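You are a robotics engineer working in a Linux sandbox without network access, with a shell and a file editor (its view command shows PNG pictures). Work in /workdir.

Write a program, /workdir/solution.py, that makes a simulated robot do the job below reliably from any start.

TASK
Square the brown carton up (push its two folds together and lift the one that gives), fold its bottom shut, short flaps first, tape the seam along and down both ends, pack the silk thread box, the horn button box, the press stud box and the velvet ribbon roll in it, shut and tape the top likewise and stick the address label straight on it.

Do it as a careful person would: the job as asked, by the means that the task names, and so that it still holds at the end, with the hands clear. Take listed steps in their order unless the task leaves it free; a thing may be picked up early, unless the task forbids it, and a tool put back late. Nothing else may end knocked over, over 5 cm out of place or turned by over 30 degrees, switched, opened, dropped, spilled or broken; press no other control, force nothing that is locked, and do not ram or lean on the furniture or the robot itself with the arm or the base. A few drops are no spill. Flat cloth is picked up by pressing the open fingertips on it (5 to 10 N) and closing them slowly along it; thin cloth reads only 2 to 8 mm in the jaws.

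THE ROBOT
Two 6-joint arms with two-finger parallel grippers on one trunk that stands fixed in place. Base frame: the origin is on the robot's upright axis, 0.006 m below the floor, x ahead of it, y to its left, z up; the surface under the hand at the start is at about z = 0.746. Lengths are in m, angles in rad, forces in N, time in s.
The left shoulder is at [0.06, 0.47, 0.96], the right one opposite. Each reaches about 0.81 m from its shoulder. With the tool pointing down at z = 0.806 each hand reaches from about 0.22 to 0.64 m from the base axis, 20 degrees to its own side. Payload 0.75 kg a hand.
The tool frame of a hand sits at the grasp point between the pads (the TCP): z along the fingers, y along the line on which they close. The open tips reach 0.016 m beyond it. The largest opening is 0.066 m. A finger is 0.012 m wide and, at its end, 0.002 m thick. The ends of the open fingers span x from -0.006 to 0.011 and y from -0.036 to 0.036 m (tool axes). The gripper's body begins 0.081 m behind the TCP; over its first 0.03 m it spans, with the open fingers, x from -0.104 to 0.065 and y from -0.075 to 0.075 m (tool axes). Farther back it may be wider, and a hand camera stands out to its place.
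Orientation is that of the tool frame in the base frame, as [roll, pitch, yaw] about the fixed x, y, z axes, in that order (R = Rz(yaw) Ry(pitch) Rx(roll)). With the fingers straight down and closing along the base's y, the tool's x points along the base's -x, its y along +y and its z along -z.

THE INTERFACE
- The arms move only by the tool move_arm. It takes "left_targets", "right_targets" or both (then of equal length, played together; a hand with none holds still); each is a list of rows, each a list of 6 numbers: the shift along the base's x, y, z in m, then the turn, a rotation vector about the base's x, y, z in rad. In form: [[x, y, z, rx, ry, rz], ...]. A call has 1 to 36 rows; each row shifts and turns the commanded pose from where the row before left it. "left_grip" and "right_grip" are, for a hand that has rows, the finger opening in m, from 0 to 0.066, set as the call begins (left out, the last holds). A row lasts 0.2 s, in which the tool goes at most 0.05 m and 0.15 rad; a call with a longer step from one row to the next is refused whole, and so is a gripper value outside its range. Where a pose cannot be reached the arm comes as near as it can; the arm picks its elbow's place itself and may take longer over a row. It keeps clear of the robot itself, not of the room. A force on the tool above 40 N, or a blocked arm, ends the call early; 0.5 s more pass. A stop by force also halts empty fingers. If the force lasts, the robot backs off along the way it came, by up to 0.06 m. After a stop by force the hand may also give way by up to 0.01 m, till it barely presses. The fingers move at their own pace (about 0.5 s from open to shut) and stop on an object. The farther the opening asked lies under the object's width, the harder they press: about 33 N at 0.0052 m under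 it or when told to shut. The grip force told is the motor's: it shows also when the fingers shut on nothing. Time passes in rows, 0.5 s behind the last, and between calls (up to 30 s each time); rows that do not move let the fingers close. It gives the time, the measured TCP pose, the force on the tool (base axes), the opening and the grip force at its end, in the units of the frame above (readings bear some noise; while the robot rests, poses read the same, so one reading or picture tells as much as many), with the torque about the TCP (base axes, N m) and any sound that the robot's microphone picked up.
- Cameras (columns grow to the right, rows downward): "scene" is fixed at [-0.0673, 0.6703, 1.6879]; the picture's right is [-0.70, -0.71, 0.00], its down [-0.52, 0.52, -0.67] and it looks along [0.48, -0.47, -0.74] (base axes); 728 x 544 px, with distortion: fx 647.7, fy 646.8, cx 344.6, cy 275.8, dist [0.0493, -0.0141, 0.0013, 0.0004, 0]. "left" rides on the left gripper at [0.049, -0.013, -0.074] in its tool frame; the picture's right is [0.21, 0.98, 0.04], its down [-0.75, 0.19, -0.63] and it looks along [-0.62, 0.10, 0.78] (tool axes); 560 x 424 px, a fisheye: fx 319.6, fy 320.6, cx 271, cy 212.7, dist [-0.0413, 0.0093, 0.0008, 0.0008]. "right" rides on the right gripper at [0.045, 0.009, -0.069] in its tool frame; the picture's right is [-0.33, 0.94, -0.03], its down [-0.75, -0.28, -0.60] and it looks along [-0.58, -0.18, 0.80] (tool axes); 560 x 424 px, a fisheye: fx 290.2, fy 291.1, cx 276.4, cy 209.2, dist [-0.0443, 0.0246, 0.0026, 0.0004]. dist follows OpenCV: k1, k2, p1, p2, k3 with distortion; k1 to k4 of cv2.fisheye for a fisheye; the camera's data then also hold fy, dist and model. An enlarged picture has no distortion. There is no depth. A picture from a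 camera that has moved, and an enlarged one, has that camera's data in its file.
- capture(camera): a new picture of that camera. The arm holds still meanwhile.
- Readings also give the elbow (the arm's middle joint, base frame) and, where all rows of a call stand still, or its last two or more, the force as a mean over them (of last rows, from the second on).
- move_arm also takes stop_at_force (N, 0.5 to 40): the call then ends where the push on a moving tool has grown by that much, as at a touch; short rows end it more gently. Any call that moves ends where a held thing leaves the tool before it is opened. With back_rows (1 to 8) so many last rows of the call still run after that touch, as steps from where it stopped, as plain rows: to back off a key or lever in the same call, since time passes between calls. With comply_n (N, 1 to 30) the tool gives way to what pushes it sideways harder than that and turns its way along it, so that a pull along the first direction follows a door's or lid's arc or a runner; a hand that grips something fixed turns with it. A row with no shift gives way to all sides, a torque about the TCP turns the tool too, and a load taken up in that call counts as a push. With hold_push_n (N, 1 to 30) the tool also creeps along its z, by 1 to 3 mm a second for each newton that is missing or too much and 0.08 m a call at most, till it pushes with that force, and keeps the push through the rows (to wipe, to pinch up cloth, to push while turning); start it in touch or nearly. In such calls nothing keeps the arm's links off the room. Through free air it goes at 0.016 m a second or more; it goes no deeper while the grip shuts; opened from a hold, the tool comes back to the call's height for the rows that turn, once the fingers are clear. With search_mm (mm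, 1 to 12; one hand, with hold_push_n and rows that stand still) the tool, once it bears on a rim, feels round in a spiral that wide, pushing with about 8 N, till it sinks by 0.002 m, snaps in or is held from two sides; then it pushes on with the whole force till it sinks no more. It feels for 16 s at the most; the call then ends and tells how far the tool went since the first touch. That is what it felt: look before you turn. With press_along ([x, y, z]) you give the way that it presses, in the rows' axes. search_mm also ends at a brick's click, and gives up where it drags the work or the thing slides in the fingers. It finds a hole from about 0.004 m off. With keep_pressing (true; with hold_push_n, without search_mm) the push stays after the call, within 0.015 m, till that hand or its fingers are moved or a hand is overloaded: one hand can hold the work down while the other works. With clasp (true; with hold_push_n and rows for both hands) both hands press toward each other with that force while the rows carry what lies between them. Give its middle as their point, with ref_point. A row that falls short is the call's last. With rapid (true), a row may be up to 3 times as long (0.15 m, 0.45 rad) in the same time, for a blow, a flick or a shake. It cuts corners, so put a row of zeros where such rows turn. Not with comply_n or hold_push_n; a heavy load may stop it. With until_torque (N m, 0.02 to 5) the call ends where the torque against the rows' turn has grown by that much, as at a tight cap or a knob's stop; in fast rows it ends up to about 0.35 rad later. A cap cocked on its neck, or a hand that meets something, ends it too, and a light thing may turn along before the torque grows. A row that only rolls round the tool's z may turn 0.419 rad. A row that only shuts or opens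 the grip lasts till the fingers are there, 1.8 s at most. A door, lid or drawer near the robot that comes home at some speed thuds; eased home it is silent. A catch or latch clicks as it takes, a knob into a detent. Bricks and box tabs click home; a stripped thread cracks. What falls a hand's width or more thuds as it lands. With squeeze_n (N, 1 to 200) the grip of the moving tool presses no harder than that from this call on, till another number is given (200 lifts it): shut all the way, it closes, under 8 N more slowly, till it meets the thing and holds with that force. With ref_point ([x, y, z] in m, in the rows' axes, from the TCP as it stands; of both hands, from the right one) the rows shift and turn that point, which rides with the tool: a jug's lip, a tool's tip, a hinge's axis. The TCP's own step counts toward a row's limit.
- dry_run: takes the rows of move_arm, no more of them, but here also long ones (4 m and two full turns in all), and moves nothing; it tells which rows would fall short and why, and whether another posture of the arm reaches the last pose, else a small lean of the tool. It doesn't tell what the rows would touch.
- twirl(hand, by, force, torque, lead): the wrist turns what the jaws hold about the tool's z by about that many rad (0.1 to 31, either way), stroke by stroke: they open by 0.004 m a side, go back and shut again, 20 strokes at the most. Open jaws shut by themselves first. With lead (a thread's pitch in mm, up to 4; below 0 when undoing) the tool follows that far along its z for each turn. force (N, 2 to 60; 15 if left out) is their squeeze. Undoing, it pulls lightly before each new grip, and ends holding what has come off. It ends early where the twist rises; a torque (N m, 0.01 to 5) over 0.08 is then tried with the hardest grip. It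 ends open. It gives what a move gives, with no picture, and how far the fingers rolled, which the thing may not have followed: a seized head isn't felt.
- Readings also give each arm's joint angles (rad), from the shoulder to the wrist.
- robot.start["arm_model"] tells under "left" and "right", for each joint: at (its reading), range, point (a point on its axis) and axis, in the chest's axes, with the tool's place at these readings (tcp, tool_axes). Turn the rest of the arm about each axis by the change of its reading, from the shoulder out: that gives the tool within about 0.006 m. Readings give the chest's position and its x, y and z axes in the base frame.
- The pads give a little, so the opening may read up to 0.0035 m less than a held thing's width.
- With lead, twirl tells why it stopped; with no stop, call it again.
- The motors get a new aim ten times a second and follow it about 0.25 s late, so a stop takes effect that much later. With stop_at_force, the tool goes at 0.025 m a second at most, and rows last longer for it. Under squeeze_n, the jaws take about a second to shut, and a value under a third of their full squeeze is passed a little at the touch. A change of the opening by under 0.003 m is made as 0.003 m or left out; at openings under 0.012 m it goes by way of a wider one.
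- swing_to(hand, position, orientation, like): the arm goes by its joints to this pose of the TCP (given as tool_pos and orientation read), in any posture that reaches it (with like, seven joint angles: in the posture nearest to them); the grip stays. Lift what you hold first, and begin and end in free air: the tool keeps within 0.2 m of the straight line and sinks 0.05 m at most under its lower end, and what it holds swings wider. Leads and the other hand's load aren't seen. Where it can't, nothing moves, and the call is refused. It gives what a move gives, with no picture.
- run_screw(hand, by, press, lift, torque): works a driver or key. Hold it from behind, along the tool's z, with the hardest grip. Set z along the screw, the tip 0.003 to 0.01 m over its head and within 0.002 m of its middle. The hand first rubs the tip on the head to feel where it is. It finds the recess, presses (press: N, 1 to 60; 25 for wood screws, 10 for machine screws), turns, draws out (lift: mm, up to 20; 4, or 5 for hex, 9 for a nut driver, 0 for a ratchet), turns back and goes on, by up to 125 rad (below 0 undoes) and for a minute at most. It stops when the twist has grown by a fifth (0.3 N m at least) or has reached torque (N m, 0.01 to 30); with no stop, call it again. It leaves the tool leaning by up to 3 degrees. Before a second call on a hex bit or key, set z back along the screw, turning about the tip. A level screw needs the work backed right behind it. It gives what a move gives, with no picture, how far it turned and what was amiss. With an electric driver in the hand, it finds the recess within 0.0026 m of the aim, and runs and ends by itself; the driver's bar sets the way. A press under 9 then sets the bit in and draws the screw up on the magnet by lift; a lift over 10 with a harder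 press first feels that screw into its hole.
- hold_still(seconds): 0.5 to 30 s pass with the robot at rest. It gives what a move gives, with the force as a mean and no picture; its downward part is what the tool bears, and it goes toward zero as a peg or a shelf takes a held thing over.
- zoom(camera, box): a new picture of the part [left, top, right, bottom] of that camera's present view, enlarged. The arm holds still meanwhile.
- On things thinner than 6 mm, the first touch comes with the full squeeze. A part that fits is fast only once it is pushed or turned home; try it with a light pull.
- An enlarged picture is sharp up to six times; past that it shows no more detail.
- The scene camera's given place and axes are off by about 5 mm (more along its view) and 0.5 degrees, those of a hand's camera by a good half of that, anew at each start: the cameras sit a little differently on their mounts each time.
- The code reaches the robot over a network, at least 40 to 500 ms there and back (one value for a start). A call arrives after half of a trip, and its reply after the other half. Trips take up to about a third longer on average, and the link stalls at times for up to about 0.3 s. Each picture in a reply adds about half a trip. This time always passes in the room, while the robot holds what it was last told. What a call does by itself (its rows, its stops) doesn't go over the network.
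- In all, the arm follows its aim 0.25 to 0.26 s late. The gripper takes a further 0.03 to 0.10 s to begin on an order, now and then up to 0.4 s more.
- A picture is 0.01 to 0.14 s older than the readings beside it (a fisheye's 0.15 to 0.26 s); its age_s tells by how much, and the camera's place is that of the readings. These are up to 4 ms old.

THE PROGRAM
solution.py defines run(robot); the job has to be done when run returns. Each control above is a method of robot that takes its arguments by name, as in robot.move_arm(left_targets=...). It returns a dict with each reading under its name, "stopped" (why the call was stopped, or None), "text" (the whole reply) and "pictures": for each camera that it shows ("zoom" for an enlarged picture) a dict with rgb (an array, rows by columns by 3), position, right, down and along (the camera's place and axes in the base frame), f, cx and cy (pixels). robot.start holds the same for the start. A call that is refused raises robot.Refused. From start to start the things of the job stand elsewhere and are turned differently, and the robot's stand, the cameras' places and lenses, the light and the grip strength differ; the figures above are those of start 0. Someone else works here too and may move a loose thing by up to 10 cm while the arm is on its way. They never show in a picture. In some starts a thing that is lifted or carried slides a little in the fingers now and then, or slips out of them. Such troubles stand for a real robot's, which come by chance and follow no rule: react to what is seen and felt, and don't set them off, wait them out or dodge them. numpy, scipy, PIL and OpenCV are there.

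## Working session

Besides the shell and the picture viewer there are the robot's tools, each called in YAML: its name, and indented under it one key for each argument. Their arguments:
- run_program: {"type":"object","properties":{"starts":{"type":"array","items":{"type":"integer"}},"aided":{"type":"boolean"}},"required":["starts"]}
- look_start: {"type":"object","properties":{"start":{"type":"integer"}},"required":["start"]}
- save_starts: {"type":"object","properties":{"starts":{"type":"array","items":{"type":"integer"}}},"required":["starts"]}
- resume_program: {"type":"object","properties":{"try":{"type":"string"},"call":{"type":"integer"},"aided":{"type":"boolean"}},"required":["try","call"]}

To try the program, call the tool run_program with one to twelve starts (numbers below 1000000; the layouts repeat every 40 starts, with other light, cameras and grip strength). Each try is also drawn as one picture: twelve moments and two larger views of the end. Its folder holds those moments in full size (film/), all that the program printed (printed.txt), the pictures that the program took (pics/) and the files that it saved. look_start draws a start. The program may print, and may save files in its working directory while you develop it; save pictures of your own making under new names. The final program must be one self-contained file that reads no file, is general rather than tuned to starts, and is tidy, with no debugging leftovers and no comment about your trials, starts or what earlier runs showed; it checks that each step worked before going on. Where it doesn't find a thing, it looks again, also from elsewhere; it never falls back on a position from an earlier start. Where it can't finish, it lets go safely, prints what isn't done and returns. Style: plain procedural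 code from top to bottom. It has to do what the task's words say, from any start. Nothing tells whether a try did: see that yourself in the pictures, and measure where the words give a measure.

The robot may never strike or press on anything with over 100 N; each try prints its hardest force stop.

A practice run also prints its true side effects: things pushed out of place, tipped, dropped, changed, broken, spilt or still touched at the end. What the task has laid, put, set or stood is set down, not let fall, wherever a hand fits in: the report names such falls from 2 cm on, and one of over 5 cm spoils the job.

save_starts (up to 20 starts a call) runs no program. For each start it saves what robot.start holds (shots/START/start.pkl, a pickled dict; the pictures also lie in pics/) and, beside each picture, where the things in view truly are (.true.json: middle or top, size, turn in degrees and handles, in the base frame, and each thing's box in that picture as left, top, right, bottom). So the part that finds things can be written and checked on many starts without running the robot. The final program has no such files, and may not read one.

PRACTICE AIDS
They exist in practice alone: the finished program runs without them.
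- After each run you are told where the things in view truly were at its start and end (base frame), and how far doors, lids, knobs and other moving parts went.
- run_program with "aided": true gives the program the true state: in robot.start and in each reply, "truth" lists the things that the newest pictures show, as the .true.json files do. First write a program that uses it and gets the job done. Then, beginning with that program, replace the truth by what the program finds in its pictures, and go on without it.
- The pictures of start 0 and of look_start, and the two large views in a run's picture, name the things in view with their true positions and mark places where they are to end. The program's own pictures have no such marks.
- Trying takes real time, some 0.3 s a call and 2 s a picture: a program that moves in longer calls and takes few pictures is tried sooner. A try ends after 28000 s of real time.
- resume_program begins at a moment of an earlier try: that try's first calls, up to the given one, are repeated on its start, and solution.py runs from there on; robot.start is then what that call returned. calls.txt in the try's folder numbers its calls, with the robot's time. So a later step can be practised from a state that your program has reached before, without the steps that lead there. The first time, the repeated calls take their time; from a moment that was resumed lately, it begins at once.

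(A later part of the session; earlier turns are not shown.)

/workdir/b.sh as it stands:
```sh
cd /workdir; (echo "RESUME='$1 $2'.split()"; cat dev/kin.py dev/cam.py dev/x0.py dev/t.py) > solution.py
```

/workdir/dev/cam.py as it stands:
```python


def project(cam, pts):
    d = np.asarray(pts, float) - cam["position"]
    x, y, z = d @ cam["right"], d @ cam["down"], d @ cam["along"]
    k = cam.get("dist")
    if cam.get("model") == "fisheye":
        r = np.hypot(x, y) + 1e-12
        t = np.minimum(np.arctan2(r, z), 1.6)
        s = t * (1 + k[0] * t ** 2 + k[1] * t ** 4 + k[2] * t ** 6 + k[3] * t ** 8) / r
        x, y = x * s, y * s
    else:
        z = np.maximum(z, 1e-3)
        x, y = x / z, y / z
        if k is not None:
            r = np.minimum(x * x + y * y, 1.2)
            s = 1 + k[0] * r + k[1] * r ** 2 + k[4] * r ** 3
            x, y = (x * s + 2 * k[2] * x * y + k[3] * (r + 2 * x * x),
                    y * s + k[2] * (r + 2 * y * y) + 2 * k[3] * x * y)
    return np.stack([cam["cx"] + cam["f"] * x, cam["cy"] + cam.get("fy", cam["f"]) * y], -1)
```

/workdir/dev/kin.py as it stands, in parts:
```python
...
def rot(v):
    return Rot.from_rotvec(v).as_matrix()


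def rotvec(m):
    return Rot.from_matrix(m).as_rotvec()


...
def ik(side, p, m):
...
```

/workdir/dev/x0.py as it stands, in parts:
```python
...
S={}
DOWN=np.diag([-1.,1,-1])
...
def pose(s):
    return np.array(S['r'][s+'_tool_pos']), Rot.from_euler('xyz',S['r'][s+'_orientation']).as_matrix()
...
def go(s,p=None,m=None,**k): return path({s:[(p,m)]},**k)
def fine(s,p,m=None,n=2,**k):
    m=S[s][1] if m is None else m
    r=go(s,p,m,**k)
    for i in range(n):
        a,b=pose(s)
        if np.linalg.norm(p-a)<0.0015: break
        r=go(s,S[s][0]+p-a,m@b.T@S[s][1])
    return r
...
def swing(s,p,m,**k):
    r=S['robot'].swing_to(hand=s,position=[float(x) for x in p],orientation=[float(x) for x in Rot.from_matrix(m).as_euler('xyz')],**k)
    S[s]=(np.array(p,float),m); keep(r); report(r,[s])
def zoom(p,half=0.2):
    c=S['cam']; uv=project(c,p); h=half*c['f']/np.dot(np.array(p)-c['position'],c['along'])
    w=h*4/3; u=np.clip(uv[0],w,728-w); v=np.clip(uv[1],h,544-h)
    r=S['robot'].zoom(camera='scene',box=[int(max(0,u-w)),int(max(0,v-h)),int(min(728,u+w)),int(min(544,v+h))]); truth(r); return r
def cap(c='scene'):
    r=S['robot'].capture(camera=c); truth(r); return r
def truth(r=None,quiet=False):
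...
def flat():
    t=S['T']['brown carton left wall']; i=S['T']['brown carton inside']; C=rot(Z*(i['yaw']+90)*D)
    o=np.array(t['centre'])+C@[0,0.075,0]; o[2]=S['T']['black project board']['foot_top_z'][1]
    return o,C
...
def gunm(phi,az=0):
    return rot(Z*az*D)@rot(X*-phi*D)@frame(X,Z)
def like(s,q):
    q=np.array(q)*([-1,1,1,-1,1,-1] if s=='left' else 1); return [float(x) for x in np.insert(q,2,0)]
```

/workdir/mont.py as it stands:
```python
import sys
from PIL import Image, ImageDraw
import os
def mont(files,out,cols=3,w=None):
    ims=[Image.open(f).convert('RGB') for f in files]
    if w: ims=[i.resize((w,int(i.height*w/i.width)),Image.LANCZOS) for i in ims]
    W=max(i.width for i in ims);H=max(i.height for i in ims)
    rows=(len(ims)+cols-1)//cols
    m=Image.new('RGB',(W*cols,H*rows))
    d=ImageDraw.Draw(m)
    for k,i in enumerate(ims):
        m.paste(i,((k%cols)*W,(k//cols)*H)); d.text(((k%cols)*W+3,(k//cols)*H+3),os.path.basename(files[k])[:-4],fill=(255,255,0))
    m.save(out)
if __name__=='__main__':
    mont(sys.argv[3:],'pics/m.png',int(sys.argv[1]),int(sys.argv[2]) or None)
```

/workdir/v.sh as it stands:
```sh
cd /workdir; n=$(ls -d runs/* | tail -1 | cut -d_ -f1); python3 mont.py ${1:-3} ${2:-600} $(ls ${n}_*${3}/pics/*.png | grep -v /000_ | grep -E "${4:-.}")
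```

run_program:
  starts: [2,7,10]
  aided: true

```text
start 2: the program crashed; ended at 16 s after 15 calls; force stops 0; side effects: swap gun is still touched; picture: runs/013_start2/film.png
truly, at the start (base frame, m): brown carton middle [0.424, -0.089, 0.758], turned -90.0 degrees; silk thread box middle [0.288, 0.1, 0.772], turned 90.0 degrees; brown carton inside top [0.38, -0.089, 0.835], turned -90.0 degrees; horn button box middle [0.346, 0.249, 0.771], turned 147.0 degrees; press stud box middle [0.48, 0.257, 0.769], turned -102.0 degrees; velvet ribbon roll middle [0.377, 0.079, 0.77], turned 155.0 degrees; address label middle [0.498, 0.136, 0.832], turned -90.0 degrees; brown carton left bottom flap middle [0.339, -0.059, 0.765], turned to 0.0 degrees (shut 90.0, open 0.0); brown carton front bottom flap middle [0.336, -0.089, 0.758], turned to 0.0 degrees (shut 90.0, open 0.0); brown carton left wall middle [0.424, -0.059, 0.765], turned to 2.0 degrees (shut 90.0, open 0.0); brown carton back bottom flap middle [0.336, -0.239, 0.768], turned to 0.0 degrees (shut 90.0, open 0.0); black project board middle [0.42, -0.164, 0.751], turned -90.0 degrees; brown carton back wall middle [0.425, -0.239, 0.768], turned to 178.0 degrees (shut 90.0, open 0.0); brown carton right bottom flap middle [0.34, -0.269, 0.761], turned to -0.0 degrees (shut 90.0, open 0.0); brown carton left top flap middle [0.509, -0.058, 0.765], turned to 0.0 degrees (shut 90.0, open 0.0); brown carton front top flap middle [0.513, -0.088, 0.758], turned to 0.0 degrees (shut 90.0, open 0.0)
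truly, at the end (base frame, m): brown carton middle [0.424, -0.089, 0.758], turned -90.0 degrees; silk thread box middle [0.288, 0.1, 0.772], turned 90.0 degrees; brown carton inside top [0.38, -0.089, 0.835], turned -90.0 degrees; horn button box middle [0.346, 0.249, 0.771], turned 147.0 degrees; press stud box middle [0.48, 0.257, 0.769], turned -102.0 degrees; velvet ribbon roll middle [0.377, 0.079, 0.77], turned 155.0 degrees; address label middle [0.498, 0.136, 0.832], turned -90.0 degrees; red tape gun middle [0.435, -0.487, 1.015], turned 6.0 degrees; label feeder middle [0.524, 0.137, 0.794], turned -90.0 degrees; brown carton right wall middle [0.425, -0.269, 0.761], turned to 2.0 degrees (shut 90.0, open 0.0); brown carton right bottom flap middle [0.34, -0.269, 0.761], turned to -0.0 degrees (shut 90.0, open 0.0); brown carton left bottom flap middle [0.339, -0.059, 0.765], turned to 0.0 degrees (shut 90.0, open 0.0); brown carton back wall middle [0.425, -0.239, 0.768], turned to 178.0 degrees (shut 90.0, open 0.0); brown carton back bottom flap middle [0.336, -0.239, 0.768], turned to 0.0 degrees (shut 90.0, open 0.0); brown carton right top flap middle [0.51, -0.268, 0.761], turned to -0.0 degrees (shut 90.0, open 0.0); brown carton left wall middle [0.424, -0.059, 0.765], turned to 2.0 degrees (shut 90.0, open 0.0)
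truly, parts that move: brown carton left bottom flap turns from 90 (shut) to 0 (open) degrees: 0 at the start, 0 to 0 on the way, 0 at the end; brown carton front bottom flap turns from 90 (shut) to 0 (open) degrees: 0 at the start, 0 to 0 on the way, 0 at the end; brown carton left wall turns from 90 (shut) to 0 (open) degrees: 2 at the start, 2 to 2 on the way, 2 at the end; brown carton back bottom flap turns from 90 (shut) to 0 (open) degrees: 0 at the start, 0 to 0 on the way, 0 at the end; brown carton back wall turns from 90 (shut) to 0 (open) degrees: 178 at the start, 178 to 178 on the way, 178 at the end; brown carton right bottom flap turns from 90 (shut) to 0 (open) degrees: -0 at the start, -0 to -0 on the way, -0 at the end; brown carton left top flap turns from 90 (shut) to 0 (open) degrees: 0 at the start, 0 to 0 on the way, 0 at the end; brown carton front top flap turns from 90 (shut) to 0 (open) degrees: 0 at the start, 0 to 0 on the way, 0 at the end
                                                                                                                                                                                                                                                                                                                                                                                                                                                                                                                                                                                                                                                                                                                                                                                                                                                                                                                                                                                                                                                                                                                                                                                                                                                                                                                                                                                                                                                       
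Traceback (most recent call last):
  File "solution.py", line 208, in run
    try: main(S['robot'])
         ~~~~^^^^^^^^^^^^
  File "solution.py", line 228, in main
    swing('right',p,m,like=like('right',ik('right',p,m)[0])); truth(); cap('right'); zoom(a+Z*0.15,0.2)
    ~~~~~^^^^^^^^^^^^^^^^^^^^^^^^^^^^^^^^^^^^^^^^^^^^^^^^^^^
  File "solution.py", line 148, in swing
    r=S['robot'].swing_to(hand=s,position=[float(x) for x in p],orientation=[float(x) for x in Rot.from_matrix(m).as_euler('xyz')],**k)
  File "solution.py", line 90, in f
    s.dump(); s.n+=1; return getattr(s.r,k)(**kw)
                             ~~~~~~~~~~~~~~^^^^^^
Refused: it found no way there; nothing moved

start 7: the program ran to its end; ended at 57 s after 46 calls; force stops 0; side effects: swap gun is still touched; picture: runs/013_start7/film.png
truly, at the start (base frame, m): brown carton middle [0.463, -0.104, 0.755], turned -96.0 degrees; silk thread box middle [0.341, 0.15, 0.769], turned -164.0 degrees; brown carton inside top [0.418, -0.099, 0.831], turned -96.0 degrees; horn button box middle [0.383, 0.252, 0.768], turned 92.0 degrees; press stud box middle [0.545, 0.231, 0.766], turned -151.0 degrees; velvet ribbon roll middle [0.431, 0.134, 0.768], turned 23.0 degrees; address label middle [0.559, 0.113, 0.828], turned -96.0 degrees; brown carton left bottom flap middle [0.381, -0.066, 0.761], turned to 0.0 degrees (shut 90.0, open 0.0); brown carton front bottom flap middle [0.374, -0.095, 0.755], turned to 0.0 degrees (shut 90.0, open 0.0); brown carton left wall middle [0.465, -0.074, 0.761], turned to 2.0 degrees (shut 90.0, open 0.0); brown carton back bottom flap middle [0.36, -0.244, 0.764], turned to 0.0 degrees (shut 90.0, open 0.0); black project board middle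 [0.45, -0.178, 0.747], turned -96.0 degrees; brown carton right bottom flap middle [0.361, -0.275, 0.757], turned to -0.0 degrees (shut 90.0, open 0.0); brown carton back wall middle [0.448, -0.253, 0.764], turned to 178.0 degrees (shut 90.0, open 0.0); brown carton right wall middle [0.445, -0.283, 0.757], turned to 2.0 degrees (shut 90.0, open 0.0); brown carton left top flap middle [0.55, -0.082, 0.761], turned to 0.0 degrees (shut 90.0, open 0.0)
truly, at the end (base frame, m): brown carton middle [0.462, -0.104, 0.755], turned -95.0 degrees; silk thread box middle [0.341, 0.15, 0.769], turned -164.0 degrees; brown carton inside top [0.418, -0.099, 0.831], turned -95.0 degrees; horn button box middle [0.383, 0.252, 0.768], turned 92.0 degrees; press stud box middle [0.545, 0.231, 0.766], turned -151.0 degrees; velvet ribbon roll middle [0.431, 0.134, 0.768], turned 23.0 degrees; address label middle [0.559, 0.113, 0.828], turned -95.0 degrees; red tape gun middle [0.483, -0.174, 0.912], turned -38.0 degrees; brown carton left wall middle [0.465, -0.074, 0.761], turned to 2.0 degrees (shut 90.0, open 0.0); black project board middle [0.45, -0.178, 0.747], turned -95.0 degrees; brown carton left top flap middle [0.55, -0.082, 0.761], turned to 0.0 degrees (shut 90.0, open 0.0); brown carton front top flap middle [0.551, -0.112, 0.755], turned to 0.0 degrees (shut 90.0, open 0.0); brown carton left bottom flap middle [0.381, -0.066, 0.761], turned to 0.0 degrees (shut 90.0, open 0.0); brown carton front bottom flap middle [0.374, -0.095, 0.755], turned to 0.0 degrees (shut 90.0, open 0.0); brown carton back wall middle [0.448, -0.253, 0.764], turned to 178.0 degrees (shut 90.0, open 0.0); brown carton back top flap middle [0.537, -0.261, 0.763], turned to 0.5 degrees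 (shut 90.0, open 0.0)
truly, parts that move: brown carton left bottom flap turns from 90 (shut) to 0 (open) degrees: 0 at the start, 0 to 0 on the way, 0 at the end; brown carton front bottom flap turns from 90 (shut) to 0 (open) degrees: 0 at the start, 0 to 0 on the way, 0 at the end; brown carton left wall turns from 90 (shut) to 0 (open) degrees: 2 at the start, 2 to 2 on the way, 2 at the end; brown carton back bottom flap turns from 90 (shut) to 0 (open) degrees: 0 at the start, 0 to 0 on the way, 0 at the end; brown carton right bottom flap turns from 90 (shut) to 0 (open) degrees: -0 at the start, -0 to -0 on the way, -0 at the end; brown carton back wall turns from 90 (shut) to 0 (open) degrees: 178 at the start, 178 to 178 on the way, 178 at the end; brown carton right wall turns from 90 (shut) to 0 (open) degrees: 2 at the start, 2 to 2 on the way, 2 at the end; brown carton left top flap turns from 90 (shut) to 0 (open) degrees: 0 at the start, 0 to 0 on the way, 0 at the end

start 10: the program ran to its end; ended at 51 s after 48 calls; force stops 0; side effects: swap gun is still touched; picture: runs/013_start10/film.png
truly, at the start (base frame, m): brown carton middle [0.47, -0.119, 0.745], turned -91.0 degrees; silk thread box middle [0.316, 0.05, 0.76], turned 107.0 degrees; brown carton inside top [0.425, -0.119, 0.822], turned -91.0 degrees; horn button box middle [0.354, 0.191, 0.759], turned 12.0 degrees; press stud box middle [0.531, 0.224, 0.757], turned -130.0 degrees; velvet ribbon roll middle [0.43, 0.082, 0.757], turned 91.0 degrees; address label middle [0.548, 0.105, 0.818], turned -91.0 degrees; brown carton left bottom flap middle [0.385, -0.088, 0.751], turned to 0.0 degrees (shut 90.0, open 0.0); brown carton front bottom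 flap middle [0.381, -0.118, 0.745], turned to 0.0 degrees (shut 90.0, open 0.0); brown carton back bottom flap middle [0.379, -0.268, 0.754], turned to 0.0 degrees (shut 90.0, open 0.0); brown carton left wall middle [0.47, -0.089, 0.751], turned to 2.0 degrees (shut 90.0, open 0.0); black project board middle [0.464, -0.194, 0.737], turned -91.0 degrees; brown carton right bottom flap middle [0.382, -0.298, 0.747], turned to -0.0 degrees (shut 90.0, open 0.0); brown carton back wall middle [0.468, -0.269, 0.754], turned to 178.0 degrees (shut 90.0, open 0.0); brown carton right wall middle [0.467, -0.299, 0.747], turned to 2.0 degrees (shut 90.0, open 0.0); brown carton left top flap middle [0.555, -0.09, 0.751], turned to 0.0 degrees (shut 90.0, open 0.0)
truly, at the end (base frame, m): brown carton middle [0.47, -0.119, 0.745], turned -91.0 degrees; silk thread box middle [0.316, 0.05, 0.76], turned 107.0 degrees; brown carton inside top [0.425, -0.119, 0.822], turned -91.0 degrees; horn button box middle [0.354, 0.191, 0.759], turned 12.0 degrees; press stud box middle [0.531, 0.224, 0.757], turned -130.0 degrees; velvet ribbon roll middle [0.43, 0.082, 0.757], turned 91.0 degrees; address label middle [0.548, 0.105, 0.818], turned -91.0 degrees; red tape gun middle [0.508, -0.135, 0.892], turned -39.0 degrees; brown carton left wall middle [0.47, -0.089, 0.751], turned to 2.0 degrees (shut 90.0, open 0.0); brown carton left top flap middle [0.555, -0.09, 0.751], turned to 0.0 degrees (shut 90.0, open 0.0); brown carton front top flap middle [0.558, -0.12, 0.745], turned to 0.0 degrees (shut 90.0, open 0.0); brown carton left bottom flap middle [0.385, -0.088, 0.751], turned to 0.0 degrees (shut 90.0, open 0.0); brown carton front bottom flap middle [0.381, -0.118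, 0.745], turned to 0.0 degrees (shut 90.0, open 0.0); black project board middle [0.464, -0.194, 0.737], turned -91.0 degrees; brown carton back wall middle [0.468, -0.269, 0.754], turned to 178.0 degrees (shut 90.0, open 0.0); brown carton back top flap middle [0.557, -0.27, 0.754], turned to 0.5 degrees (shut 90.0, open 0.0)
truly, parts that move: brown carton left bottom flap turns from 90 (shut) to 0 (open) degrees: 0 at the start, 0 to 0 on the way, 0 at the end; brown carton front bottom flap turns from 90 (shut) to 0 (open) degrees: 0 at the start, 0 to 0 on the way, 0 at the end; brown carton back bottom flap turns from 90 (shut) to 0 (open) degrees: 0 at the start, 0 to 0 on the way, 0 at the end; brown carton left wall turns from 90 (shut) to 0 (open) degrees: 2 at the start, 2 to 2 on the way, 2 at the end; brown carton right bottom flap turns from 90 (shut) to 0 (open) degrees: -0 at the start, -0 to -0 on the way, -0 at the end; brown carton back wall turns from 90 (shut) to 0 (open) degrees: 178 at the start, 178 to 178 on the way, 178 at the end; brown carton right wall turns from 90 (shut) to 0 (open) degrees: 2 at the start, 2 to 2 on the way, 2 at the end; brown carton left top flap turns from 90 (shut) to 0 (open) degrees: 0 at the start, 0 to 0 on the way, 0 at the end
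```

```bash
cd /workdir && grep -v '^ *$' runs/013_start7/printed.txt | sed 's/BW=.*RW=2.0//' | cut -c1-200; sh v.sh 4 500 start7
```

```text
   T carton[0.463, -0.104, 0.755] y-96.0 t0  
R 1 [ 0.372 -0.515  0.921] e [-5.  3.  7.] [ 1.   0.2 -0.1] F [-5.3, 0.9, 0.7] g 0.0501 
   T carton[0.463, -0.104, 0.755] y-96.0 t0  gun[0.429, -0.498, 0.782] y4.0 t0 
R 3 [ 0.377 -0.518  0.844] e [-1.  1. 10.] [ 1.2 -0.4 -0. ] F [0.7, 0.1, 2.8] g 0.0501 
R 4 [ 0.377 -0.519  0.834] e [-1. -0. 10.] [ 1.4 -0.7 -0.2] F [0.7, -1.3, 3.9] g 0.0501 
   T carton[0.463, -0.104, 0.755] y-96.0 t0  gun[0.429, -0.498, 0.782] y4.0 t0 
R 6 [ 0.377 -0.518  0.785] e [-1.  1. 11.] [ 1.  -0.4  0.1] F [2.1, 0.6, 2.6] g 0.0501 
R 7 [ 0.375 -0.519  0.772] e [-3. -1.  9.] [ 1.4 -0.2 -0.1] F [-0.7, -0.7, 3.5] g 0.0501 
R 8 [ 0.376 -0.518  0.772] e [-4. -0.  7.] [ 1.3 -0.1  0. ] F [-4.9, 1.1, 2.1] g 0.0501 
   T carton[0.463, -0.104, 0.755] y-96.0 t0  gun[0.429, -0.498, 0.782] y4.0 t0 
R 10 [ 0.376 -0.517  0.771] e [-5.  1.  7.] [ 1.4  0.  -0.3] F [-3.8, 0.3, -0.4] g 0.0213 
   T carton[0.463, -0.104, 0.755] y-96.0 t0  gun[0.428, -0.494, 0.782] y5.0 t0 
R 12 [ 0.369 -0.516  0.789] e [-12.   1.  -6.] [ 1.5  1.9 -0.2] F [0.0, -0.6, -8.8] g 0.0201 
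   T carton[0.463, -0.104, 0.755] y-96.0 t0  gun[0.421, -0.491, 0.794] y7.0 t7 
R 13 [ 0.381 -0.519  1.036] e [-0. -1. -9.] [ 1.3  2.3 -0.5] F [0.9, -1.5, -7.8] g 0.0195 
   T carton[0.463, -0.104, 0.755] y-96.0 t0  gun[0.432, -0.496, 1.016] y6.0 t35 
   T carton[0.463, -0.104, 0.755] y-96.0 t0  gun[0.432, -0.496, 1.017] y6.0 t35 
R 15 [ 0.452 -0.289  1.05 ] e [  2.  -2. -14.] [-0.1  1.8 -0.7] F [3.3, 3.6, -4.5] g 0.0198 
   T carton[0.463, -0.104, 0.755] y-96.0 t0  gun[0.461, -0.321, 1.009] y-45.0 t110 
   T carton[0.463, -0.104, 0.755] y-96.0 t0  gun[0.459, -0.321, 1.008] y-47.0 t108 
   T carton[0.463, -0.104, 0.755] y-96.0 t0  gun[0.459, -0.321, 1.008] y-47.0 t108 
R 18 [ 0.451 -0.289  0.998] e [ 0. -2. -5.] [ 0.7  1.3 -0.3] F [1.1, 0.2, 0.0] g 0.0195 
R 19 [ 0.451 -0.288  1.001] e [ 0. -3. -8.] [ 0.7  1.4 -0.7] F [1.1, -0.7, -0.7] g 0.0195 
R 20 [ 0.45  -0.287  1.002] e [ 0. -3. -9.] [ 0.5  1.4 -0.6] F [0.2, -1.2, -2.2] g 0.0195 
   T carton[0.463, -0.104, 0.755] y-96.0 t0  gun[0.459, -0.318, 0.96] y-44.0 t109 
R 22 [ 0.451 -0.287  0.999] e [ 1. -2. -7.] [ 0.5  1.4 -0.6] F [-0.7, -1.9, -0.4] g 0.0195 
   T carton[0.463, -0.104, 0.755] y-96.0 t0  gun[0.459, -0.318, 0.957] y-44.0 t109 
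R 23 [ 0.451 -0.286  0.996] e [ 1. -2. -6.] [ 0.6  1.2 -0.6] F [1.1, -0.3, -0.6] g 0.0195 
   T carton[0.463, -0.104, 0.755] y-96.0 t0  gun[0.46, -0.317, 0.953] y-44.0 t109 
R 24 [ 0.452 -0.286  0.991] e [ 1. -2. -5.] [ 0.6  1.2 -0.7] F [2.3, 0.3, 0.3] g 0.0195 
   T carton[0.463, -0.104, 0.755] y-96.0 t0  gun[0.46, -0.316, 0.949] y-44.0 t109 
R 25 [ 0.451 -0.286  0.985] e [ 1. -2. -7.] [ 0.6  1.3 -0.6] F [0.1, 0.0, -0.1] g 0.0195 
   T carton[0.463, -0.104, 0.755] y-96.0 t0  gun[0.459, -0.316, 0.943] y-44.0 t109 
R 26 [ 0.451 -0.286  0.98 ] e [ 0. -2. -6.] [ 0.6  1.1 -0.7] F [1.1, 0.8, 0.5] g 0.0195 
   T carton[0.463, -0.104, 0.755] y-96.0 t0  gun[0.459, -0.317, 0.938] y-44.0 t109 
R 27 [ 0.451 -0.286  0.975] e [ 1. -2. -7.] [ 0.6  1.2 -0.8] F [1.1, -0.4, 0.8] g 0.0195 
   T carton[0.463, -0.104, 0.755] y-96.0 t0  gun[0.459, -0.316, 0.932] y-44.0 t109 
R 28 [ 0.451 -0.286  0.97 ] e [ 1. -2. -6.] [ 0.5  1.2 -0.6] F [0.9, 0.3, 0.0] g 0.0195 
   T carton[0.463, -0.104, 0.755] y-96.0 t0  gun[0.459, -0.316, 0.928] y-44.0 t109 
R 29 [ 0.451 -0.286  0.965] e [ 1. -2. -6.] [ 0.6  1.1 -0.6] F [2.1, 0.2, -0.3] g 0.0195 
   T carton[0.463, -0.104, 0.756] y-95.0 t0  gun[0.459, -0.316, 0.923] y-44.0 t109 
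R 30 [ 0.451 -0.286  0.962] e [ 0. -1. -4.] [ 0.4  0.9 -0.4] F [0.2, 0.0, 1.5] g 0.0195 
   T carton[0.463, -0.104, 0.758] y-95.0 t2  gun[0.459, -0.316, 0.92] y-44.0 t110 
R 31 [ 0.45  -0.286  0.961] e [ 0. -1. -0.] [-0.2  0.3 -0.3] F [0.3, -0.8, 5.4] g 0.0195 
   T carton[0.463, -0.104, 0.758] y-95.0 t2  gun[0.459, -0.316, 0.919] y-43.0 t110 
R 32 [ 0.45  -0.286  0.955] e [-0. -1. -1.] [-0.2  0.4 -0.3] F [0.2, 0.2, 4.2] g 0.0195 
   T carton[0.463, -0.104, 0.758] y-95.0 t2  gun[0.464, -0.316, 0.915] y-38.0 t115 
R 33 [ 0.45  -0.285  0.951] e [-0. -1. -0.] [-0.4  0.3 -0.1] F [-0.3, -0.2, 4.8] g 0.0195 
   T carton[0.463, -0.104, 0.758] y-95.0 t2  gun[0.466, -0.316, 0.911] y-35.0 t118 
R 34 [ 0.45  -0.284  0.95 ] e [-0. -0.  3.] [-0.9 -0.4 -0. ] F [-2.7, -0.8, 8.2] g 0.0195 
   T carton[0.463, -0.104, 0.758] y-95.0 t2  gun[0.467, -0.316, 0.91] y-34.0 t119 
   T carton[0.463, -0.104, 0.758] y-95.0 t2  gun[0.467, -0.316, 0.91] y-34.0 t119 
   T carton[0.463, -0.104, 0.758] y-95.0 t2  gun[0.467, -0.316, 0.91] y-34.0 t119 
R 37 [ 0.453 -0.264  0.948] e [-0. -4.  2.] [-1.5 -0.5 -0.4] F [-3.3, -5.6, 6.7] g 0.0195 
   T carton[0.463, -0.104, 0.758] y-95.0 t2  gun[0.469, -0.296, 0.91] y-36.0 t119 
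R 38 [ 0.456 -0.239  0.949] e [ 0. -4.  2.] [-1.6 -0.5 -0.4] F [-2.8, -5.7, 7.0] g 0.0195 
   T carton[0.463, -0.104, 0.758] y-95.0 t2  gun[0.472, -0.272, 0.911] y-36.0 t119 
   T carton[0.463, -0.104, 0.758] y-95.0 t2  gun[0.472, -0.272, 0.911] y-36.0 t119 
R 40 [ 0.459 -0.215  0.948] e [ 1. -5.  2.] [-1.6 -0.4 -0.4] F [-2.0, -6.7, 6.8] g 0.0195 
   T carton[0.463, -0.104, 0.758] y-95.0 t2  gun[0.475, -0.248, 0.911] y-37.0 t119 
R 41 [ 0.462 -0.189  0.949] e [ 1. -4.  2.] [-1.6 -0.5 -0.4] F [-4.2, -6.0, 5.8] g 0.0195 
   T carton[0.463, -0.104, 0.758] y-95.0 t2  gun[0.478, -0.223, 0.912] y-37.0 t119 
   T carton[0.463, -0.104, 0.758] y-95.0 t2  gun[0.478, -0.223, 0.912] y-37.0 t119 
R 43 [ 0.465 -0.164  0.949] e [ 1. -4.  2.] [-1.5 -0.5 -0.3] F [-2.1, -6.6, 6.1] g 0.0195 
   T carton[0.462, -0.104, 0.755] y-95.0 t0 BW=178.0 LW=2.0 gun[0.48, -0.198, 0.913] y-38.0 t119 
R 44 [ 0.468 -0.14   0.948] e [ 2. -5.  2.] [-1.6 -0.5 -0.4] F [-3.1, -5.6, 6.3] g 0.0195 
   T carton[0.462, -0.104, 0.755] y-95.0 t0 BW=178.0 LW=2.0 gun[0.483, -0.174, 0.912] y-38.0 t119 
   T carton[0.462, -0.104, 0.755] y-95.0 t0 BW=178.0 LW=2.0 gun[0.483, -0.174, 0.912] y-38.0 t119 
   T carton[0.462, -0.104, 0.755] y-95.0 t0 BW=178.0 LW=2.0 gun[0.483, -0.174, 0.912] y-38.0 t119 
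time: 55.3
left_tool_pos: [0.3224, 0.1479, 1.0153]
left_orientation: [3.131, -0.007, 3.14]
left_contact_force: [-1.6, 2.0, -0.8]
left_wrist_torque: [-0.09, -0.05, 0.0]
left_grip_width: 0.066
left_grasp_force: 0.1
left_joint angles: [0.888, 0.204, 0.0, 1.456, 0.0, 1.494, 0.887]
left_elbow: [0.135, 0.3782, 1.2421]
right_tool_pos: [0.468, -0.1399, 0.9483]
right_orientation: [1.471, -1.184, 1.564]
right_contact_force: [-3.1, -5.6, 6.3]
right_wrist_torque: [-0.46, -0.73, -0.15]
right_grip_width: 0.0195
right_grasp_force: 24.3
right_joint angles: [1.031, 0.6, 0.0, 1.861, -1.946, 1.328, -1.012]
right_elbow: [0.172, -0.2818, 1.174]
right joints allow a turn about the tool's z of: [4.014, -1.92]
chest position: [-0.0001, 0.0, 0.96]
chest axes: [[1.0, 0.0, 0.0001], [0.0, 1.0, 0.0], [-0.0001, 0.0, 1.0]]
END 46
```

View /workdir/pics/m.png

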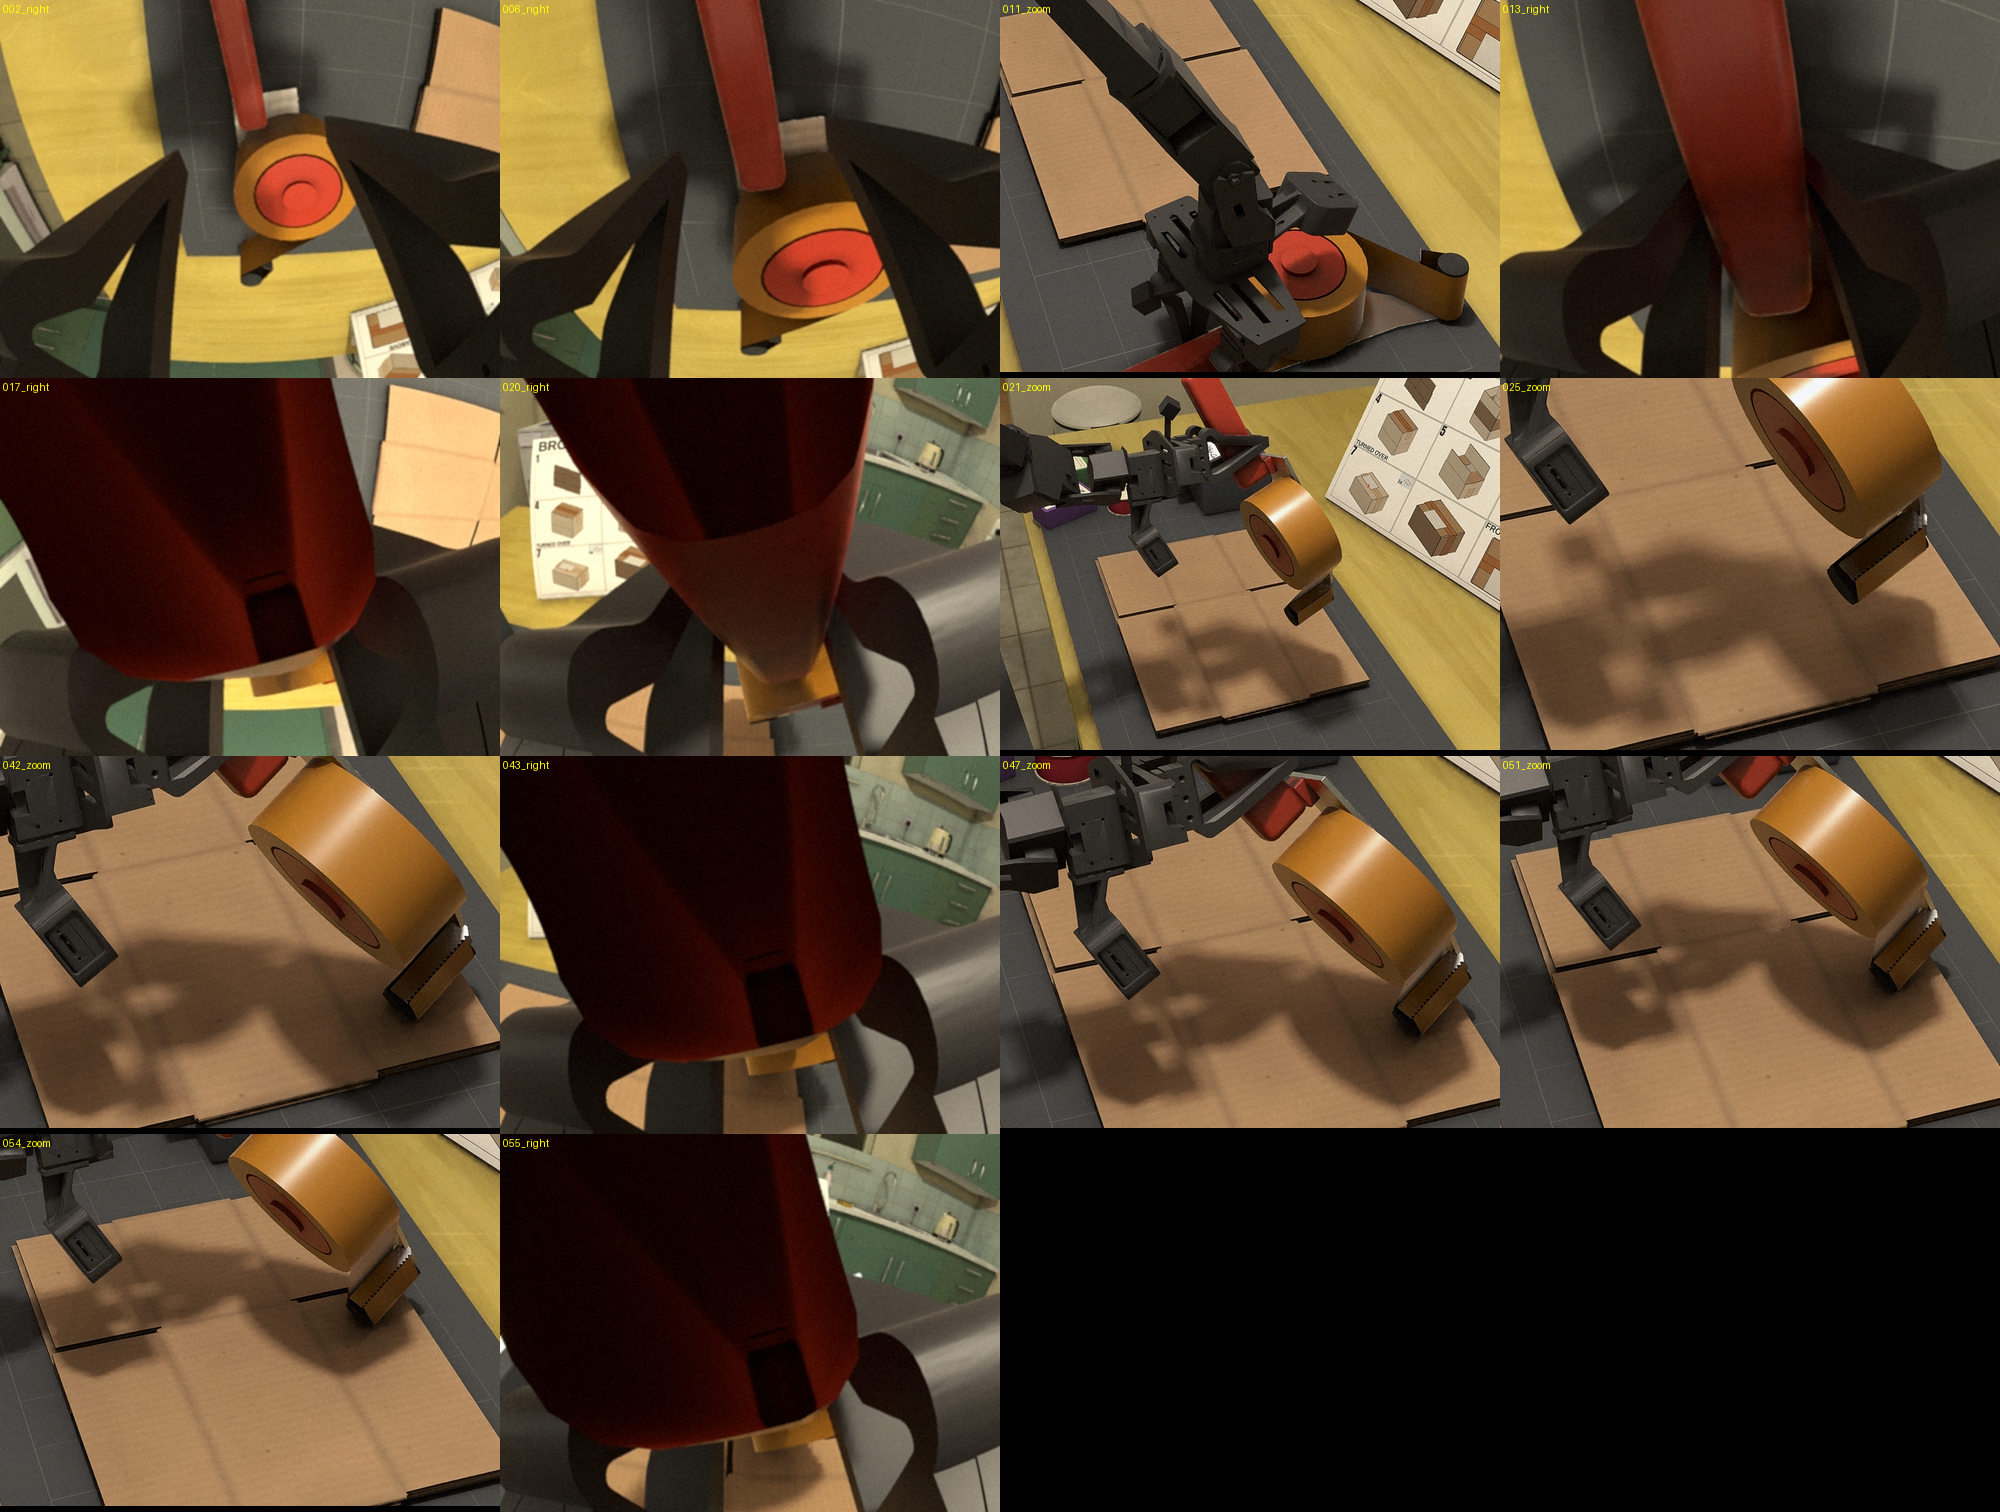

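```bash
cd /workdir && for s in 2 10; do grep -v '^ *$' runs/013_start$s/printed.txt | sed 's/BW=.*RW=2.0//' | cut -c1-200 | sed -n 11,20p; done; cat >> dev/x0.py <<'E'
def gunfit(beta=33):
    """gun axes in the tool frame and roller place, from truth"""
    from scipy.optimize import least_squares
    t=S['T']['red tape gun']; p,m=pose('right'); G0=m@rot(Y*beta*D)@DOWN
    h=np.array(t['handles'][0]) if 'handles' in t else None
    def res(v):
        G=rot(v)@G0; r=[np.arccos(G[2,2])-t['tilt']*D,np.cross(G[:,0],[np.cos(t['yaw']*D),np.sin(t['yaw']*D),0])[2],*(v*0.02)]
        if h is not None: r+=list((h-t['centre']-G@[-0.094,-0.017,0])/0.095)
        else: r+=list(np.cross(G[:,1],m[:,1])*0.2)
        return r
    s=least_squares(res,np.zeros(3)); G=rot(s.x)@G0; R=t['centre']+G@[0.141,-0.051,0]
    S['Gt']=m.T@G; S['R']=m.T@(R-p)
    print('   gun in tool',np.degrees(rotvec(S['Gt']@DOWN)).round(1),'roller',R.round(3),S['R'].round(3),'axis',G[:,2].round(2),'res',round(s.cost,5))
    return R,G
def gunat(a,phi,az=0):
    m=gunm(phi,az)@DOWN@S['Gt'].T
    return np.array(a)-m@S['R'],m
E
cat > dev/t.py <<'E'
def main(robot):
    o,C=flat(); print(S['T']['red tape gun']); gunfit(); phi=20
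    a=o+C@[0,-0.30,0.012+0.010]; p,m=gunat(a+Z*0.1,phi,-6)
    swing('right',p,m,like=like('right',ik('right',p,m)[0])); truth(); gunfit(); cap('right'); zoom(a+Z*0.15,0.2)
    fine('right',*gunat(a+Z*0.02,phi,-6)); zoom(a+Z*0.05,0.1); gunfit()
    for i in range(14):
        r=go('right',S['right'][0]-Z*0.005); truth(quiet=True); gunfit()
        if r['right_contact_force'][2]>8: break
    zoom(a+Z*0.05,0.1); cap('right')
    for i in range(6):
        r=go('right',S['right'][0]+C@Y*0.02,step=0.008); truth(); gunfit()
        if i%2: zoom(a+Z*0.05+Y*0.07,0.12)
E
sh b.sh 013_start7 14
```

```text
R 10 [ 0.382 -0.509  0.776] e [-4. -0.  7.] [ 1.1 -0.   0.4] F [-5.9, 0.4, 2.8] g 0.0224 
   T carton[0.424, -0.089, 0.758] y-90.0 t0  gun[0.431, -0.484, 0.786] y10.0 t0 
R 12 [ 0.374 -0.508  0.792] e [-12.   1.  -6.] [1.3 2.4 0.4] F [-1.4, -0.4, -10.5] g 0.0219 
   T carton[0.424, -0.089, 0.758] y-90.0 t0  gun[0.425, -0.485, 0.798] y7.0 t5 
R 13 [ 0.386 -0.509  1.038] e [ -0.  -1. -10.] [1.1 2.8 0.2] F [1.6, -0.2, -8.8] g 0.0216 
   T carton[0.424, -0.089, 0.758] y-90.0 t0  gun[0.435, -0.487, 1.014] y6.0 t36 
   T carton[0.424, -0.089, 0.758] y-90.0 t0  gun[0.435, -0.487, 1.015] y6.0 t36 
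solution.py:208: UserWarning: Gimbal lock detected. Setting third angle to zero since it is not possible to uniquely determine all angles.
  try: main(S['robot'])
END 15
   T carton[0.47, -0.119, 0.745] y-91.0 t0  gun[0.469, -0.515, 0.772] y9.0 t0 
R 11 [ 0.42  -0.539  0.762] e [-5. -0.  5.] [ 1.  -0.1 -0.3] F [-5.6, 0.4, 2.5] g 0.0218 
   T carton[0.47, -0.119, 0.745] y-91.0 t0  gun[0.469, -0.512, 0.772] y8.0 t0 
R 13 [ 0.412 -0.538  0.775] e [-13.   1. -12.] [ 1.5  2.3 -0. ] F [0.3, -0.3, -9.7] g 0.0218 
   T carton[0.47, -0.119, 0.745] y-91.0 t0  gun[0.461, -0.51, 0.781] y8.0 t4 
R 14 [ 0.424 -0.54   1.022] e [ -1.  -1. -15.] [ 1.5  2.7 -0.2] F [1.9, -0.9, -7.4] g 0.0218 
   T carton[0.47, -0.119, 0.745] y-91.0 t0  gun[0.47, -0.516, 0.992] y6.0 t40 
   T carton[0.47, -0.119, 0.745] y-91.0 t0  gun[0.47, -0.516, 0.993] y6.0 t40 
R 16 [ 0.476 -0.248  1.022] e [  1.  -2. -13.] [ 0.4  1.8 -0.5] F [1.9, 2.1, -2.2] g 0.0218 
   T carton[0.47, -0.119, 0.745] y-91.0 t0  gun[0.506, -0.283, 1.0] y-41.0 t117 
```

resume_program:
  try: "013_start7"
  call: 14
  aided: true

```text
start 7: the program ran to its end; ended at 47 s after 25 calls; force stops 0; side effects: swap gun is still touched; picture: runs/014_start7/film.png
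truly, at the start (base frame, m): brown carton middle [0.463, -0.104, 0.755], turned -96.0 degrees; silk thread box middle [0.341, 0.15, 0.769], turned -164.0 degrees; brown carton inside top [0.418, -0.099, 0.831], turned -96.0 degrees; horn button box middle [0.383, 0.252, 0.768], turned 92.0 degrees; press stud box middle [0.545, 0.231, 0.766], turned -151.0 degrees; velvet ribbon roll middle [0.431, 0.134, 0.768], turned 23.0 degrees; address label middle [0.559, 0.113, 0.828], turned -96.0 degrees; brown carton left bottom flap middle [0.381, -0.066, 0.761], turned to 0.0 degrees (shut 90.0, open 0.0); brown carton front bottom flap middle [0.374, -0.095, 0.755], turned to 0.0 degrees (shut 90.0, open 0.0); brown carton left wall middle [0.465, -0.074, 0.761], turned to 2.0 degrees (shut 90.0, open 0.0); brown carton back bottom flap middle [0.36, -0.244, 0.764], turned to 0.0 degrees (shut 90.0, open 0.0); black project board middle [0.45, -0.178, 0.747], turned -96.0 degrees; brown carton right bottom flap middle [0.361, -0.275, 0.757], turned to -0.0 degrees (shut 90.0, open 0.0); brown carton back wall middle [0.448, -0.253, 0.764], turned to 178.0 degrees (shut 90.0, open 0.0); brown carton right wall middle [0.445, -0.283, 0.757], turned to 2.0 degrees (shut 90.0, open 0.0); brown carton left top flap middle [0.55, -0.082, 0.761], turned to 0.0 degrees (shut 90.0, open 0.0)
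truly, at the end (base frame, m): brown carton middle [0.463, -0.104, 0.755], turned -95.0 degrees; silk thread box middle [0.341, 0.15, 0.769], turned -164.0 degrees; brown carton inside top [0.418, -0.099, 0.831], turned -95.0 degrees; horn button box middle [0.383, 0.252, 0.768], turned 92.0 degrees; press stud box middle [0.545, 0.231, 0.766], turned -151.0 degrees; velvet ribbon roll middle [0.431, 0.134, 0.768], turned 23.0 degrees; address label middle [0.559, 0.113, 0.828], turned -96.0 degrees; red tape gun middle [0.46, -0.185, 0.927], turned -94.0 degrees; brown carton left wall middle [0.465, -0.074, 0.761], turned to 2.0 degrees (shut 90.0, open 0.0); black project board middle [0.45, -0.178, 0.747], turned -96.0 degrees; brown carton front top flap middle [0.551, -0.112, 0.755], turned to 0.0 degrees (shut 90.0, open 0.0); brown carton left top flap middle [0.55, -0.082, 0.761], turned to 0.0 degrees (shut 90.0, open 0.0); brown carton back wall middle [0.448, -0.253, 0.764], turned to 178.0 degrees (shut 90.0, open 0.0); brown carton back top flap middle [0.537, -0.261, 0.764], turned to 0.0 degrees (shut 90.0, open 0.0); brown carton left bottom flap middle [0.381, -0.066, 0.761], turned to 0.0 degrees (shut 90.0, open 0.0); brown carton front bottom flap middle [0.374, -0.095, 0.755], turned to 0.0 degrees (shut 90.0, open 0.0)
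truly, parts that move: brown carton left bottom flap turns from 90 (shut) to 0 (open) degrees: 0 at the start, 0 to 0 on the way, 0 at the end; brown carton front bottom flap turns from 90 (shut) to 0 (open) degrees: 0 at the start, 0 to 0 on the way, 0 at the end; brown carton left wall turns from 90 (shut) to 0 (open) degrees: 2 at the start, 2 to 2 on the way, 2 at the end; brown carton back bottom flap turns from 90 (shut) to 0 (open) degrees: 0 at the start, 0 to 0 on the way, 0 at the end; brown carton right bottom flap turns from 90 (shut) to 0 (open) degrees: -0 at the start, -0 to -0 on the way, 0 at the end; brown carton back wall turns from 90 (shut) to 0 (open) degrees: 178 at the start, 178 to 178 on the way, 178 at the end; brown carton right wall turns from 90 (shut) to 0 (open) degrees: 2 at the start, 2 to 2 on the way, 2 at the end; brown carton left top flap turns from 90 (shut) to 0 (open) degrees: 0 at the start, 0 to 0 on the way, 0 at the end
```

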